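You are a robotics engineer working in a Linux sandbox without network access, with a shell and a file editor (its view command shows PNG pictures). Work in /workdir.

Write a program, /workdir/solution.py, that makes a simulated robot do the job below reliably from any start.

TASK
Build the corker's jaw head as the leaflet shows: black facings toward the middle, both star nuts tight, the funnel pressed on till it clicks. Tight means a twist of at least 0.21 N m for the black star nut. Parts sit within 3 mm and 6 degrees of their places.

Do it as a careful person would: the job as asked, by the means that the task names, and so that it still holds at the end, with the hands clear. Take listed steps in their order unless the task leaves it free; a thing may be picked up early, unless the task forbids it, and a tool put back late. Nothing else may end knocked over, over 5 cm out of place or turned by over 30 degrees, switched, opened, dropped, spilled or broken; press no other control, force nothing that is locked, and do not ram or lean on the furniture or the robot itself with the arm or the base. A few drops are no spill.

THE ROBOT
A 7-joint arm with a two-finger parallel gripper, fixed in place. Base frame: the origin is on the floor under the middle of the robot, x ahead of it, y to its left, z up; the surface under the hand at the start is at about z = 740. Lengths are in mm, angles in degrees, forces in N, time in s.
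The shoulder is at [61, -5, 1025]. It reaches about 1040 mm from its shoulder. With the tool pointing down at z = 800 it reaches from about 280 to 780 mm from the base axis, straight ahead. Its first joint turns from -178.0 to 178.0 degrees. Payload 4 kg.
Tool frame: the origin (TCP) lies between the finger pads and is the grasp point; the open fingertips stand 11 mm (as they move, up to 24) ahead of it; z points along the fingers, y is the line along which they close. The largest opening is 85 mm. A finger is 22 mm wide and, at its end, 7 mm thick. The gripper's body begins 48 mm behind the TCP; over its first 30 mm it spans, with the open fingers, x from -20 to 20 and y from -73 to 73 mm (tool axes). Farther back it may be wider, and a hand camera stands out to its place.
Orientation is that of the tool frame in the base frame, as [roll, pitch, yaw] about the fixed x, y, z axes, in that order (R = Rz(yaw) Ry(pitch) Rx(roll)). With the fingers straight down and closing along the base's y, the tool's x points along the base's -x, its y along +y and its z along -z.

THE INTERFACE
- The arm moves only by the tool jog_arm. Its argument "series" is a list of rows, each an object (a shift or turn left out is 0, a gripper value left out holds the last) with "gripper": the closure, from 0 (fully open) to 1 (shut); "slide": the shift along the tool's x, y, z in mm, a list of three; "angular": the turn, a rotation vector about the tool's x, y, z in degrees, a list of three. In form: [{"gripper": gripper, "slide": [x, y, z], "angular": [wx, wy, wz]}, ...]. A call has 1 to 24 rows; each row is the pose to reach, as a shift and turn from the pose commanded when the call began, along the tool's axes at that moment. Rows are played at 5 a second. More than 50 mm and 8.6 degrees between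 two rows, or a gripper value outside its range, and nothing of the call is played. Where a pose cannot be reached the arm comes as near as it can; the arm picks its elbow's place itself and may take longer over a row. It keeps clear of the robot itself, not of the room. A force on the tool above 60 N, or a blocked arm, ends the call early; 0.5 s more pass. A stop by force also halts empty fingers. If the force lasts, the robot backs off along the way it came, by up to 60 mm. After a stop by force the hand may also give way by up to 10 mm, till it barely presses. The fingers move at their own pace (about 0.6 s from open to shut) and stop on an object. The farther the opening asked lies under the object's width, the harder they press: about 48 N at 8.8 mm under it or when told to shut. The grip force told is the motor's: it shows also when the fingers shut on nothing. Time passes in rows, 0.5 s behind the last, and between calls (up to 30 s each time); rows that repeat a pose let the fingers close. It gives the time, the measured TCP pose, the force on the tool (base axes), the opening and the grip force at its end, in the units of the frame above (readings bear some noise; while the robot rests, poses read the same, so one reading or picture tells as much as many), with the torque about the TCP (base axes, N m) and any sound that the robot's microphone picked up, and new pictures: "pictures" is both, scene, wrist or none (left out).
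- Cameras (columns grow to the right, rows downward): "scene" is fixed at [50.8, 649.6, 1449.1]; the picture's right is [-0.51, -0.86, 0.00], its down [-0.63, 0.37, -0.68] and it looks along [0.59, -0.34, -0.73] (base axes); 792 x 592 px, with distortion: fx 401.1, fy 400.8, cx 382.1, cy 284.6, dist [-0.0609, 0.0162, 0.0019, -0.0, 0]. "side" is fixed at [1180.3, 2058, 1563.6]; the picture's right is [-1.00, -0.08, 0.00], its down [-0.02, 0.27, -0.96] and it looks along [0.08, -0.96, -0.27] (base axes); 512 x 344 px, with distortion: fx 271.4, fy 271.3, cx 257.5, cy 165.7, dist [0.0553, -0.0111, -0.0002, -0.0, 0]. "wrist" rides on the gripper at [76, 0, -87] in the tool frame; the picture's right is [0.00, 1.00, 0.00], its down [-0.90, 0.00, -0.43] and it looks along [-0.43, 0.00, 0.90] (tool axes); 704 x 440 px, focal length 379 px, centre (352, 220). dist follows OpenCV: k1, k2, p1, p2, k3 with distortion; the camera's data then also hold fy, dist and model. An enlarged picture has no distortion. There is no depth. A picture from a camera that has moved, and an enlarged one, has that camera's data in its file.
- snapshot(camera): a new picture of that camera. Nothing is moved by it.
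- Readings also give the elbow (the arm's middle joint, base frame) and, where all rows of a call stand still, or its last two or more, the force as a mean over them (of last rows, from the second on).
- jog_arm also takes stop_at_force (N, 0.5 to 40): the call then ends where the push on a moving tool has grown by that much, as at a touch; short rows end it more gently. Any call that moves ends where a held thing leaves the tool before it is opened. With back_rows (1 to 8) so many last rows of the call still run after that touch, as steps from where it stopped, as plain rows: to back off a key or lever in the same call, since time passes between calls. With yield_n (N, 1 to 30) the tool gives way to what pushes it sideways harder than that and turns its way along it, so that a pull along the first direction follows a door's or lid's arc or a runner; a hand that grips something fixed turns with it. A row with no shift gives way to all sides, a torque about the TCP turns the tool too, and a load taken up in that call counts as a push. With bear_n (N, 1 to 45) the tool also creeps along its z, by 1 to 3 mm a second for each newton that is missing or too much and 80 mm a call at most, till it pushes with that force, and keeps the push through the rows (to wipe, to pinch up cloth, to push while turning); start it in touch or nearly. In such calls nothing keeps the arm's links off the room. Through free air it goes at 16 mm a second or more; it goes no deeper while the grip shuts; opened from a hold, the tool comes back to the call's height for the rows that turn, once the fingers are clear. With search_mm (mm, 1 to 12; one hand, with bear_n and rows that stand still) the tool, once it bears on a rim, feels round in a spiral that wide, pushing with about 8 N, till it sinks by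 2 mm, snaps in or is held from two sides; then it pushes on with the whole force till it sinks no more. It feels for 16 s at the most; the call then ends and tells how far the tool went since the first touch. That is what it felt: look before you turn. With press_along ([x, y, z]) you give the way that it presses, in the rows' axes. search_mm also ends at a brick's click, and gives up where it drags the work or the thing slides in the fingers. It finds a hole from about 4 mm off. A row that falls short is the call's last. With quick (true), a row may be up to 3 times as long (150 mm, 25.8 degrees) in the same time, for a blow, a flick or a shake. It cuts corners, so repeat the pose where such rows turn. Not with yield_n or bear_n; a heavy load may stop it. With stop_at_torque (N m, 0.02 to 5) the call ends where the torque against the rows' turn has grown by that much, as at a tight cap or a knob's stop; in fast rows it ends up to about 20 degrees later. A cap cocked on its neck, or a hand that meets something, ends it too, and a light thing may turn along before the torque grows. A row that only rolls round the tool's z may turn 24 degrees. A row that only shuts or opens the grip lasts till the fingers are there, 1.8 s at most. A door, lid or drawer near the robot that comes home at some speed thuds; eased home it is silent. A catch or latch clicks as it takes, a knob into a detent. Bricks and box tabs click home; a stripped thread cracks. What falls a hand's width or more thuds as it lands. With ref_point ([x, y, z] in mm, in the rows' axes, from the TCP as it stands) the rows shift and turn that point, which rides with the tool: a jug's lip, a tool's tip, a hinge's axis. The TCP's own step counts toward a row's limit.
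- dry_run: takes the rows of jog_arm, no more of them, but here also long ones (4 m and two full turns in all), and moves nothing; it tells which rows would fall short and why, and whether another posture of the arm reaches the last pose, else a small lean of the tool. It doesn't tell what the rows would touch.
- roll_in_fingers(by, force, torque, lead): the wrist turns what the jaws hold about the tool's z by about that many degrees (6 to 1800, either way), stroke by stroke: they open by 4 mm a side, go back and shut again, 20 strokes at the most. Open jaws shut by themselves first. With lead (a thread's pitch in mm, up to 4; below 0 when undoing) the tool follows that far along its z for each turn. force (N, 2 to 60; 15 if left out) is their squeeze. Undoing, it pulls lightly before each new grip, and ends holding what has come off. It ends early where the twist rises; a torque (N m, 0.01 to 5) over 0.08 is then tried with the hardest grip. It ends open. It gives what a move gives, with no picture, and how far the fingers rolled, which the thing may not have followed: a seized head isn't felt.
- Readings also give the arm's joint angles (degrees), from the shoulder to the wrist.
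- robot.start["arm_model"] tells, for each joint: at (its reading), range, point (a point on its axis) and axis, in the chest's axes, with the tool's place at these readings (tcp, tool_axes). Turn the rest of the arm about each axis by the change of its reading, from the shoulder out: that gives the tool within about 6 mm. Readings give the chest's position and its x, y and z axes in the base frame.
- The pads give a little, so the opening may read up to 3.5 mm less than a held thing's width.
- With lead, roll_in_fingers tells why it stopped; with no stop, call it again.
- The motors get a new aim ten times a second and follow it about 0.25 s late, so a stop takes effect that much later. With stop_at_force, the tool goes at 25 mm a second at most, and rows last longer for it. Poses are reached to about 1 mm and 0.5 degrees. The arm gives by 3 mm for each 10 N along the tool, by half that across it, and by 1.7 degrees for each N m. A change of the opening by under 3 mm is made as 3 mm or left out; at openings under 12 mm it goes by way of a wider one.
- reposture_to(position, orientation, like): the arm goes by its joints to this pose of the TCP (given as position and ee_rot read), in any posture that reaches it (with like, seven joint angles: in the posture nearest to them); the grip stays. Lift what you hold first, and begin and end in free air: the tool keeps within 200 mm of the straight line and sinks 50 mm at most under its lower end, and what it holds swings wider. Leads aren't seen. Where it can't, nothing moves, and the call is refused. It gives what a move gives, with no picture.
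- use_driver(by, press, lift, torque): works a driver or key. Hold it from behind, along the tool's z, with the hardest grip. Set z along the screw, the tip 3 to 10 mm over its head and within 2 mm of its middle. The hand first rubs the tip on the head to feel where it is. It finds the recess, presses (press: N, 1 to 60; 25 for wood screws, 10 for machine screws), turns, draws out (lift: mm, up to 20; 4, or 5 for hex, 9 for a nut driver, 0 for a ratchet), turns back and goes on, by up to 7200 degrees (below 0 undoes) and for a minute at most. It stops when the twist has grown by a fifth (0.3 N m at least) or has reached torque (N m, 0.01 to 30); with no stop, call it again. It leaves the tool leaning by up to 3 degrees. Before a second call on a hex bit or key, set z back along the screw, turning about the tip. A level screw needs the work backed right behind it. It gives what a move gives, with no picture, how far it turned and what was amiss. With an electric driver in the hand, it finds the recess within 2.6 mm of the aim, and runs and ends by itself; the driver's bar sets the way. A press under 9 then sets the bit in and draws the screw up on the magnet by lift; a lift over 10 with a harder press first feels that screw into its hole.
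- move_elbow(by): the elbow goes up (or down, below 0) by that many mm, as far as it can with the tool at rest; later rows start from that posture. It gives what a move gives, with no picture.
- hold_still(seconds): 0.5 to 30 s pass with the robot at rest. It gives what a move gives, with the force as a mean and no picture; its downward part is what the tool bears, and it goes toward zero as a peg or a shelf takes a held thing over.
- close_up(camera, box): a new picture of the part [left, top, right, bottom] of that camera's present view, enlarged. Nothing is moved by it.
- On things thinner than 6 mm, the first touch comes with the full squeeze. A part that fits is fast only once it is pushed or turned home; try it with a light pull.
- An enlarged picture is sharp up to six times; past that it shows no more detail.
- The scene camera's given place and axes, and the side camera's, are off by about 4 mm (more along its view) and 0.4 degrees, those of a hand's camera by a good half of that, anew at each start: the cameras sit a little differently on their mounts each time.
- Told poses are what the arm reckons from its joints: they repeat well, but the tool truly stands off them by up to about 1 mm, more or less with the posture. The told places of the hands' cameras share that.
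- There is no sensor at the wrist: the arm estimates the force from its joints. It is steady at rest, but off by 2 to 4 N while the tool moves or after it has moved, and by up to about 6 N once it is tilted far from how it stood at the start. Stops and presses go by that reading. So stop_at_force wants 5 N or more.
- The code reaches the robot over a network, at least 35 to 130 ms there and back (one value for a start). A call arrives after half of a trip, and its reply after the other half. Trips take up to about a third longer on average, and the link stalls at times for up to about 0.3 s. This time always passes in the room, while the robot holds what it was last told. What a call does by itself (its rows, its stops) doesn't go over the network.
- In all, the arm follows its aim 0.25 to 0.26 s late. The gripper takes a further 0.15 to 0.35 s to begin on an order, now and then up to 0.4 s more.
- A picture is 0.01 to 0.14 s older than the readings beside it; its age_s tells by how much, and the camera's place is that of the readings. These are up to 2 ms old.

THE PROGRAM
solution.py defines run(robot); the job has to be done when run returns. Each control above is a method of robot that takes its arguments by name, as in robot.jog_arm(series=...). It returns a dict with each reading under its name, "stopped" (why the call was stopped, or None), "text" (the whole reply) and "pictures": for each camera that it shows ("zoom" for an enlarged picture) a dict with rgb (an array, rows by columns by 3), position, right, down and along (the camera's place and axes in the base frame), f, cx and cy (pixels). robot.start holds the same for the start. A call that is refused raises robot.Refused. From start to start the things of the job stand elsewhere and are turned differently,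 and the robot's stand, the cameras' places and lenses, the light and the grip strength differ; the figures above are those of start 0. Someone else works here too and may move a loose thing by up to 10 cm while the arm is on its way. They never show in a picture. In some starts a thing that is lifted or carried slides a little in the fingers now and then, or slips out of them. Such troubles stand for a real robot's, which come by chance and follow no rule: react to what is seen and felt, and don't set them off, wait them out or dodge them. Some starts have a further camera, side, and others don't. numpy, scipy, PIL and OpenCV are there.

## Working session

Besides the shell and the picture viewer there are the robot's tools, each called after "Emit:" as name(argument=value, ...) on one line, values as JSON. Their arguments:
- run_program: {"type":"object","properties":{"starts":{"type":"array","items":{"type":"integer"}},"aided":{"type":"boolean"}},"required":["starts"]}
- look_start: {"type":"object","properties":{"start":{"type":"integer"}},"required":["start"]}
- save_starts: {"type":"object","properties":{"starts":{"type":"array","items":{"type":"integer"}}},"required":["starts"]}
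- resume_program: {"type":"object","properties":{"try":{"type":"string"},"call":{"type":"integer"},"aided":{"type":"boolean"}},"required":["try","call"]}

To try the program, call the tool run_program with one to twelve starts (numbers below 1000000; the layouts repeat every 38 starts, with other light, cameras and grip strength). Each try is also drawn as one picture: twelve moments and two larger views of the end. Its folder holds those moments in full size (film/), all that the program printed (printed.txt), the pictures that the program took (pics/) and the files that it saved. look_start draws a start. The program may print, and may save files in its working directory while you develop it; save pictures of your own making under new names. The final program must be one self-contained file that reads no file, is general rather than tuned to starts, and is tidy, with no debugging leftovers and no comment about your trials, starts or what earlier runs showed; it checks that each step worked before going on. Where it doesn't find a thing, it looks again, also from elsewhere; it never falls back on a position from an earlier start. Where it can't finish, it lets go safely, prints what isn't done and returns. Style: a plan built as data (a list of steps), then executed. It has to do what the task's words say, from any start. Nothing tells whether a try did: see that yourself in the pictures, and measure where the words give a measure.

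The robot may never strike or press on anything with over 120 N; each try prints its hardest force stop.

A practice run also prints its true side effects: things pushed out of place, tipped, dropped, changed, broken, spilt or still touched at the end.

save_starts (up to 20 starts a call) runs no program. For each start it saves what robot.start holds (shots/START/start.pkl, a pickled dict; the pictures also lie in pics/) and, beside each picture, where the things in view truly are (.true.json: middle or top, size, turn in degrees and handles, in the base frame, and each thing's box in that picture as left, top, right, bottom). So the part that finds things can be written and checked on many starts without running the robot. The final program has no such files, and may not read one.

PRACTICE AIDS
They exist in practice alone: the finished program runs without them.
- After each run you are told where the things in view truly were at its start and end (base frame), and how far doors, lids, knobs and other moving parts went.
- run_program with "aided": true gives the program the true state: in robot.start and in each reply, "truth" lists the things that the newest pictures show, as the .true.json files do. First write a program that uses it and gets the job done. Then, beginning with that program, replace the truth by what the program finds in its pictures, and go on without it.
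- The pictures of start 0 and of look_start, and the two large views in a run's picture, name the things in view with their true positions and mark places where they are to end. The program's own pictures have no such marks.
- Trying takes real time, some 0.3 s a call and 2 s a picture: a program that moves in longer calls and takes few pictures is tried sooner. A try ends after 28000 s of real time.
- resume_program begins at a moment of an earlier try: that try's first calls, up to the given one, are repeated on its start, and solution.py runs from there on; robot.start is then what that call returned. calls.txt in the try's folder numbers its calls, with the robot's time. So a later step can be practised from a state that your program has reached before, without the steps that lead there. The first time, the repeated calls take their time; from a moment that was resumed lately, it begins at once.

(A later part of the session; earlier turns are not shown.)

Emit:
run_program(starts=[1,2,3,4,5,6], aided=true)

```text
start 1: the program ran to its end; ended at 869 s after 416 calls; force stops 0; side effects: none; picture: runs/020_start1/film.png
truly, at the start (base frame, mm): outlet bush middle [754.0, 163.0, 746.0], turned -85.0 degrees; brass corker jaw middle [519.0, 180.0, 755.0], turned 106.0 degrees; red jaw spring middle [432.0, 96.0, 754.0], turned 118.0 degrees; brass corker jaw middle [616.0, 285.0, 755.0], turned 34.0 degrees; red jaw spring middle [513.0, -68.0, 754.0], turned 61.0 degrees; brass corker jaw middle [693.0, 292.0, 755.0], turned -58.0 degrees; red jaw spring middle [473.0, 117.0, 754.0], turned 170.0 degrees; brass corker jaw middle [824.0, 240.0, 755.0], turned 44.0 degrees; red jaw spring middle [650.0, -201.0, 754.0], turned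 28.0 degrees; jaw cover middle [738.0, -117.0, 756.0], turned -80.0 degrees; black star nut middle [563.0, -229.0, 748.0], turned -110.0 degrees; black star nut middle [685.0, -251.0, 748.0], turned 93.0 degrees; cork guide funnel middle [757.0, 59.0, 757.0], turned 152.0 degrees; jaw housing middle [620.0, 100.0, 776.0], turned -90.0 degrees; plate rest middle [738.0, -117.0, 746.0], turned -80.0 degrees
truly, at the end (base frame, mm): outlet bush middle [621.0, 100.0, 755.0], turned -95.0 degrees; brass corker jaw middle [642.0, 109.0, 776.0], turned -90.0 degrees; red jaw spring middle [660.0, 109.0, 775.0], turned 109.0 degrees; brass corker jaw middle [611.0, 122.0, 776.0], turned 0.0 degrees; red jaw spring middle [581.0, 91.0, 775.0], turned 68.0 degrees; brass corker jaw middle [598.0, 91.0, 776.0], turned 89.0 degrees; brass corker jaw middle [629.0, 77.0, 776.0], turned 180.0 degrees; jaw cover middle [621.0, 100.0, 795.0], turned -90.0 degrees; black star nut middle [621.0, 176.0, 807.0], turned 142.0 degrees; black star nut middle [619.0, 24.0, 807.0], turned -39.0 degrees; cork guide funnel middle [621.0, 100.0, 810.0], turned 153.0 degrees; jaw housing middle [620.0, 100.0, 776.0], turned -90.0 degrees; plate rest middle [738.0, -117.0, 746.0], turned -80.0 degrees; leaflet middle [982.0, 146.0, 873.0], turned -90.0 degrees
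12 the move was stopped: stopped in row 2: the held thing left the tool; the commanded pose is now the measured one

start 2: the program ran to its end; ended at 182 s after 137 calls; force stops 0; side effects: jaw block1 is still touched; picture: runs/020_start2/film.png
truly, at the start (base frame, mm): outlet bush middle [699.0, 350.0, 746.0], turned 33.0 degrees; brass corker jaw middle [570.0, 305.0, 755.0], turned 159.0 degrees; red jaw spring middle [809.0, 54.0, 754.0], turned 147.0 degrees; brass corker jaw middle [634.0, 224.0, 755.0], turned 171.0 degrees; red jaw spring middle [715.0, -62.0, 754.0], turned -60.0 degrees; brass corker jaw middle [734.0, 58.0, 755.0], turned -120.0 degrees; red jaw spring middle [681.0, -259.0, 754.0], turned -80.0 degrees; brass corker jaw middle [768.0, 180.0, 755.0], turned 124.0 degrees; red jaw spring middle [751.0, -306.0, 754.0], turned -169.0 degrees; jaw cover middle [591.0, -175.0, 756.0], turned -108.0 degrees; black star nut middle [746.0, -13.0, 748.0], turned -155.0 degrees; black star nut middle [695.0, -160.0, 748.0], turned -52.0 degrees; cork guide funnel middle [477.0, 362.0, 757.0], turned 25.0 degrees; jaw housing middle [620.0, 50.0, 776.0], turned -90.0 degrees
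truly, at the end (base frame, mm): outlet bush middle [621.0, 50.0, 755.0], turned 14.0 degrees; brass corker jaw middle [642.0, 59.0, 776.0], turned -90.0 degrees; red jaw spring middle [809.0, 54.0, 754.0], turned 147.0 degrees; brass corker jaw middle [611.0, 72.0, 922.0], turned 0.0 degrees; red jaw spring middle [715.0, -62.0, 754.0], turned -60.0 degrees; brass corker jaw middle [734.0, 58.0, 755.0], turned -120.0 degrees; red jaw spring middle [681.0, -259.0, 754.0], turned -80.0 degrees; brass corker jaw middle [768.0, 180.0, 755.0], turned 124.0 degrees; red jaw spring middle [751.0, -306.0, 754.0], turned -169.0 degrees; jaw cover middle [591.0, -175.0, 756.0], turned -108.0 degrees; black star nut middle [746.0, -13.0, 748.0], turned -155.0 degrees; black star nut middle [695.0, -160.0, 748.0], turned -52.0 degrees; cork guide funnel middle [477.0, 362.0, 757.0], turned 25.0 degrees; jaw housing middle [620.0, 50.0, 776.0], turned -90.0 degrees; plate rest middle [591.0, -175.0, 746.0], turned -108.0 degrees; leaflet middle [981.0, 28.0, 873.0], turned -99.0 degrees
2 the jaw sticks on its way down

start 3: the program ran to its end; ended at 908 s after 460 calls; force stops 1, the hardest at 60 N; side effects: none; picture: runs/020_start3/film.png
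truly, at the start (base frame, mm): outlet bush middle [494.0, 157.0, 746.0], turned 128.0 degrees; brass corker jaw middle [594.0, 568.0, 755.0], turned -150.0 degrees; red jaw spring middle [790.0, -24.0, 754.0], turned 102.0 degrees; brass corker jaw middle [417.0, 267.0, 755.0], turned 172.0 degrees; red jaw spring middle [682.0, 23.0, 754.0], turned -109.0 degrees; brass corker jaw middle [820.0, 116.0, 755.0], turned -126.0 degrees; red jaw spring middle [516.0, 276.0, 754.0], turned -119.0 degrees; brass corker jaw middle [821.0, 486.0, 755.0], turned -173.0 degrees; red jaw spring middle [480.0, -68.0, 754.0], turned -35.0 degrees; jaw cover middle [650.0, -106.0, 756.0], turned -57.0 degrees; black star nut middle [729.0, 118.0, 748.0], turned 123.0 degrees; black star nut middle [699.0, -311.0, 748.0], turned -29.0 degrees; cork guide funnel middle [567.0, 451.0, 757.0], turned 45.0 degrees
truly, at the end (base frame, mm): outlet bush middle [620.0, 151.0, 755.0], turned 115.0 degrees; brass corker jaw middle [611.0, 173.0, 776.0], turned 0.0 degrees; brass corker jaw middle [643.0, 159.0, 776.0], turned -90.0 degrees; red jaw spring middle [580.0, 142.0, 775.0], turned -29.0 degrees; brass corker jaw middle [598.0, 141.0, 776.0], turned 89.0 degrees; brass corker jaw middle [629.0, 128.0, 776.0], turned 180.0 degrees; red jaw spring middle [660.0, 159.0, 775.0], turned -29.0 degrees; jaw cover middle [621.0, 150.0, 795.0], turned -90.0 degrees; black star nut middle [621.0, 226.0, 807.0], turned -39.0 degrees; black star nut middle [620.0, 74.0, 807.0], turned -157.0 degrees; cork guide funnel middle [621.0, 150.0, 810.0], turned 12.0 degrees; jaw housing middle [620.0, 150.0, 776.0], turned -90.0 degrees; plate rest middle [650.0, -106.0, 746.0], turned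 -57.0 degrees; leaflet middle [973.0, 155.0, 873.0], turned -95.0 degrees
12 the move was stopped: stopped in row 2: the held thing left the tool; the commanded pose is now the measured one

start 4: the program ran to its end; ended at 836 s after 386 calls; force stops 1, the hardest at 60 N; side effects: none; picture: runs/020_start4/film.png
truly, at the start (base frame, mm): outlet bush middle [472.0, 123.0, 746.0], turned 127.0 degrees; brass corker jaw middle [391.0, 66.0, 755.0], turned 116.0 degrees; red jaw spring middle [463.0, -91.0, 754.0], turned -152.0 degrees; brass corker jaw middle [560.0, 223.0, 755.0], turned 8.0 degrees; brass corker jaw middle [402.0, -41.0, 755.0], turned 17.0 degrees; red jaw spring middle [542.0, -262.0, 754.0], turned -107.0 degrees; brass corker jaw middle [379.0, 230.0, 755.0], turned 101.0 degrees; red jaw spring middle [578.0, -326.0, 754.0], turned -27.0 degrees; jaw cover middle [669.0, -253.0, 756.0], turned -79.0 degrees; black star nut middle [550.0, -187.0, 748.0], turned -115.0 degrees; cork guide funnel middle [653.0, 191.0, 757.0], turned 103.0 degrees; jaw housing middle [570.0, 0.0, 776.0], turned -90.0 degrees
truly, at the end (base frame, mm): outlet bush middle [570.0, 0.0, 755.0], turned 111.0 degrees; brass corker jaw middle [592.0, 9.0, 776.0], turned -90.0 degrees; red jaw spring middle [609.0, 9.0, 775.0], turned -139.0 degrees; brass corker jaw middle [579.0, -22.0, 776.0], turned 180.0 degrees; brass corker jaw middle [560.0, 22.0, 776.0], turned 0.0 degrees; red jaw spring middle [530.0, -9.0, 775.0], turned -82.0 degrees; brass corker jaw middle [548.0, -9.0, 776.0], turned 90.0 degrees; jaw cover middle [570.0, 1.0, 795.0], turned -90.0 degrees; black star nut middle [569.0, -76.0, 807.0], turned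 -161.0 degrees; black star nut middle [570.0, 76.0, 807.0], turned 80.0 degrees; cork guide funnel middle [570.0, 1.0, 811.0], turned 90.0 degrees; jaw housing middle [570.0, 0.0, 776.0], turned -90.0 degrees; leaflet middle [880.0, -15.0, 873.0], turned -76.0 degrees; plate rest middle [669.0, -253.0, 746.0], turned -79.0 degrees
12 the move was stopped: stopped in row 1: the held thing left the tool; the commanded pose is now the measured one

start 5: the program ran to its end; ended at 564 s after 319 calls; force stops 1, the hardest at 60 N; side effects: none; picture: runs/020_start5/film.png
truly, at the start (base frame, mm): outlet bush middle [707.0, 9.0, 746.0], turned -88.0 degrees; brass corker jaw middle [330.0, 196.0, 755.0], turned -60.0 degrees; red jaw spring middle [406.0, -135.0, 754.0], turned -149.0 degrees; brass corker jaw middle [732.0, 152.0, 755.0], turned -12.0 degrees; red jaw spring middle [511.0, -444.0, 754.0], turned -19.0 degrees; brass corker jaw middle [581.0, 163.0, 755.0], turned 131.0 degrees; red jaw spring middle [632.0, -360.0, 754.0], turned 85.0 degrees; brass corker jaw middle [687.0, 66.0, 755.0], turned 140.0 degrees; red jaw spring middle [448.0, -184.0, 754.0], turned -108.0 degrees; jaw cover middle [695.0, -242.0, 756.0], turned -128.0 degrees; black star nut middle [450.0, -60.0, 748.0], turned 123.0 degrees; black star nut middle [475.0, -374.0, 748.0], turned 103.0 degrees; cork guide funnel middle [436.0, 59.0, 757.0], turned -6.0 degrees; jaw housing middle [570.0, 0.0, 776.0], turned -90.0 degrees
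truly, at the end (base frame, mm): outlet bush middle [571.0, 0.0, 755.0], turned -54.0 degrees; brass corker jaw middle [592.0, 9.0, 776.0], turned -90.0 degrees; red jaw spring middle [610.0, 9.0, 775.0], turned -126.0 degrees; brass corker jaw middle [579.0, -22.0, 776.0], turned 180.0 degrees; red jaw spring middle [530.0, -8.0, 775.0], turned 19.0 degrees; brass corker jaw middle [561.0, 23.0, 776.0], turned -1.0 degrees; brass corker jaw middle [548.0, -9.0, 776.0], turned 89.0 degrees; jaw cover middle [570.0, 0.0, 795.0], turned 90.0 degrees; black star nut middle [571.0, 76.0, 807.0], turned -36.0 degrees; black star nut middle [475.0, -374.0, 748.0], turned 103.0 degrees; cork guide funnel middle [436.0, 59.0, 757.0], turned -6.0 degrees; jaw housing middle [570.0, 0.0, 776.0], turned -90.0 degrees; leaflet middle [926.0, 14.0, 873.0], turned -86.0 degrees; plate rest middle [695.0, -242.0, 746.0], turned -128.0 degrees
11 the star nut cannot be reached

start 6: the program ran to its end; ended at 158 s after 109 calls; force stops 0; side effects: none; picture: runs/020_start6/film.png
truly, at the start (base frame, mm): outlet bush middle [354.0, 373.0, 746.0], turned 117.0 degrees; brass corker jaw middle [769.0, 107.0, 755.0], turned 60.0 degrees; red jaw spring middle [577.0, -293.0, 754.0], turned -20.0 degrees; brass corker jaw middle [764.0, 235.0, 755.0], turned -83.0 degrees; red jaw spring middle [606.0, 257.0, 754.0], turned -101.0 degrees; brass corker jaw middle [415.0, 314.0, 755.0], turned 16.0 degrees; red jaw spring middle [762.0, 32.0, 754.0], turned 147.0 degrees; brass corker jaw middle [746.0, 370.0, 755.0], turned 61.0 degrees; red jaw spring middle [509.0, 158.0, 754.0], turned 28.0 degrees; jaw cover middle [640.0, -178.0, 756.0],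 turned -90.0 degrees; black star nut middle [556.0, -159.0, 748.0], turned 124.0 degrees; black star nut middle [515.0, -56.0, 748.0], turned 84.0 degrees; cork guide funnel middle [445.0, 162.0, 757.0], turned 81.0 degrees; plate rest middle [640.0, -178.0, 746.0], turned -90.0 degrees
truly, at the end (base frame, mm): outlet bush middle [620.0, 100.0, 755.0], turned 97.0 degrees; brass corker jaw middle [763.0, 97.0, 755.0], turned 57.0 degrees; red jaw spring middle [577.0, -293.0, 754.0], turned -20.0 degrees; brass corker jaw middle [764.0, 235.0, 755.0], turned -83.0 degrees; red jaw spring middle [606.0, 257.0, 754.0], turned -101.0 degrees; brass corker jaw middle [642.0, 109.0, 776.0], turned -90.0 degrees; red jaw spring middle [762.0, 32.0, 754.0], turned 147.0 degrees; brass corker jaw middle [746.0, 370.0, 755.0], turned 61.0 degrees; red jaw spring middle [509.0, 158.0, 754.0], turned 28.0 degrees; jaw cover middle [640.0, -178.0, 756.0], turned -90.0 degrees; black star nut middle [556.0, -159.0, 748.0], turned 124.0 degrees; black star nut middle [515.0, -56.0, 748.0], turned 84.0 degrees; cork guide funnel middle [445.0, 162.0, 757.0], turned 81.0 degrees; jaw housing middle [620.0, 100.0, 776.0], turned -90.0 degrees; leaflet middle [969.0, 134.0, 873.0], turned -95.0 degrees; plate rest middle [640.0, -178.0, 746.0], turned -90.0 degrees
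2 the move was stopped: stopped in row 3: the held thing left the tool; the commanded pose is now the measured one
```

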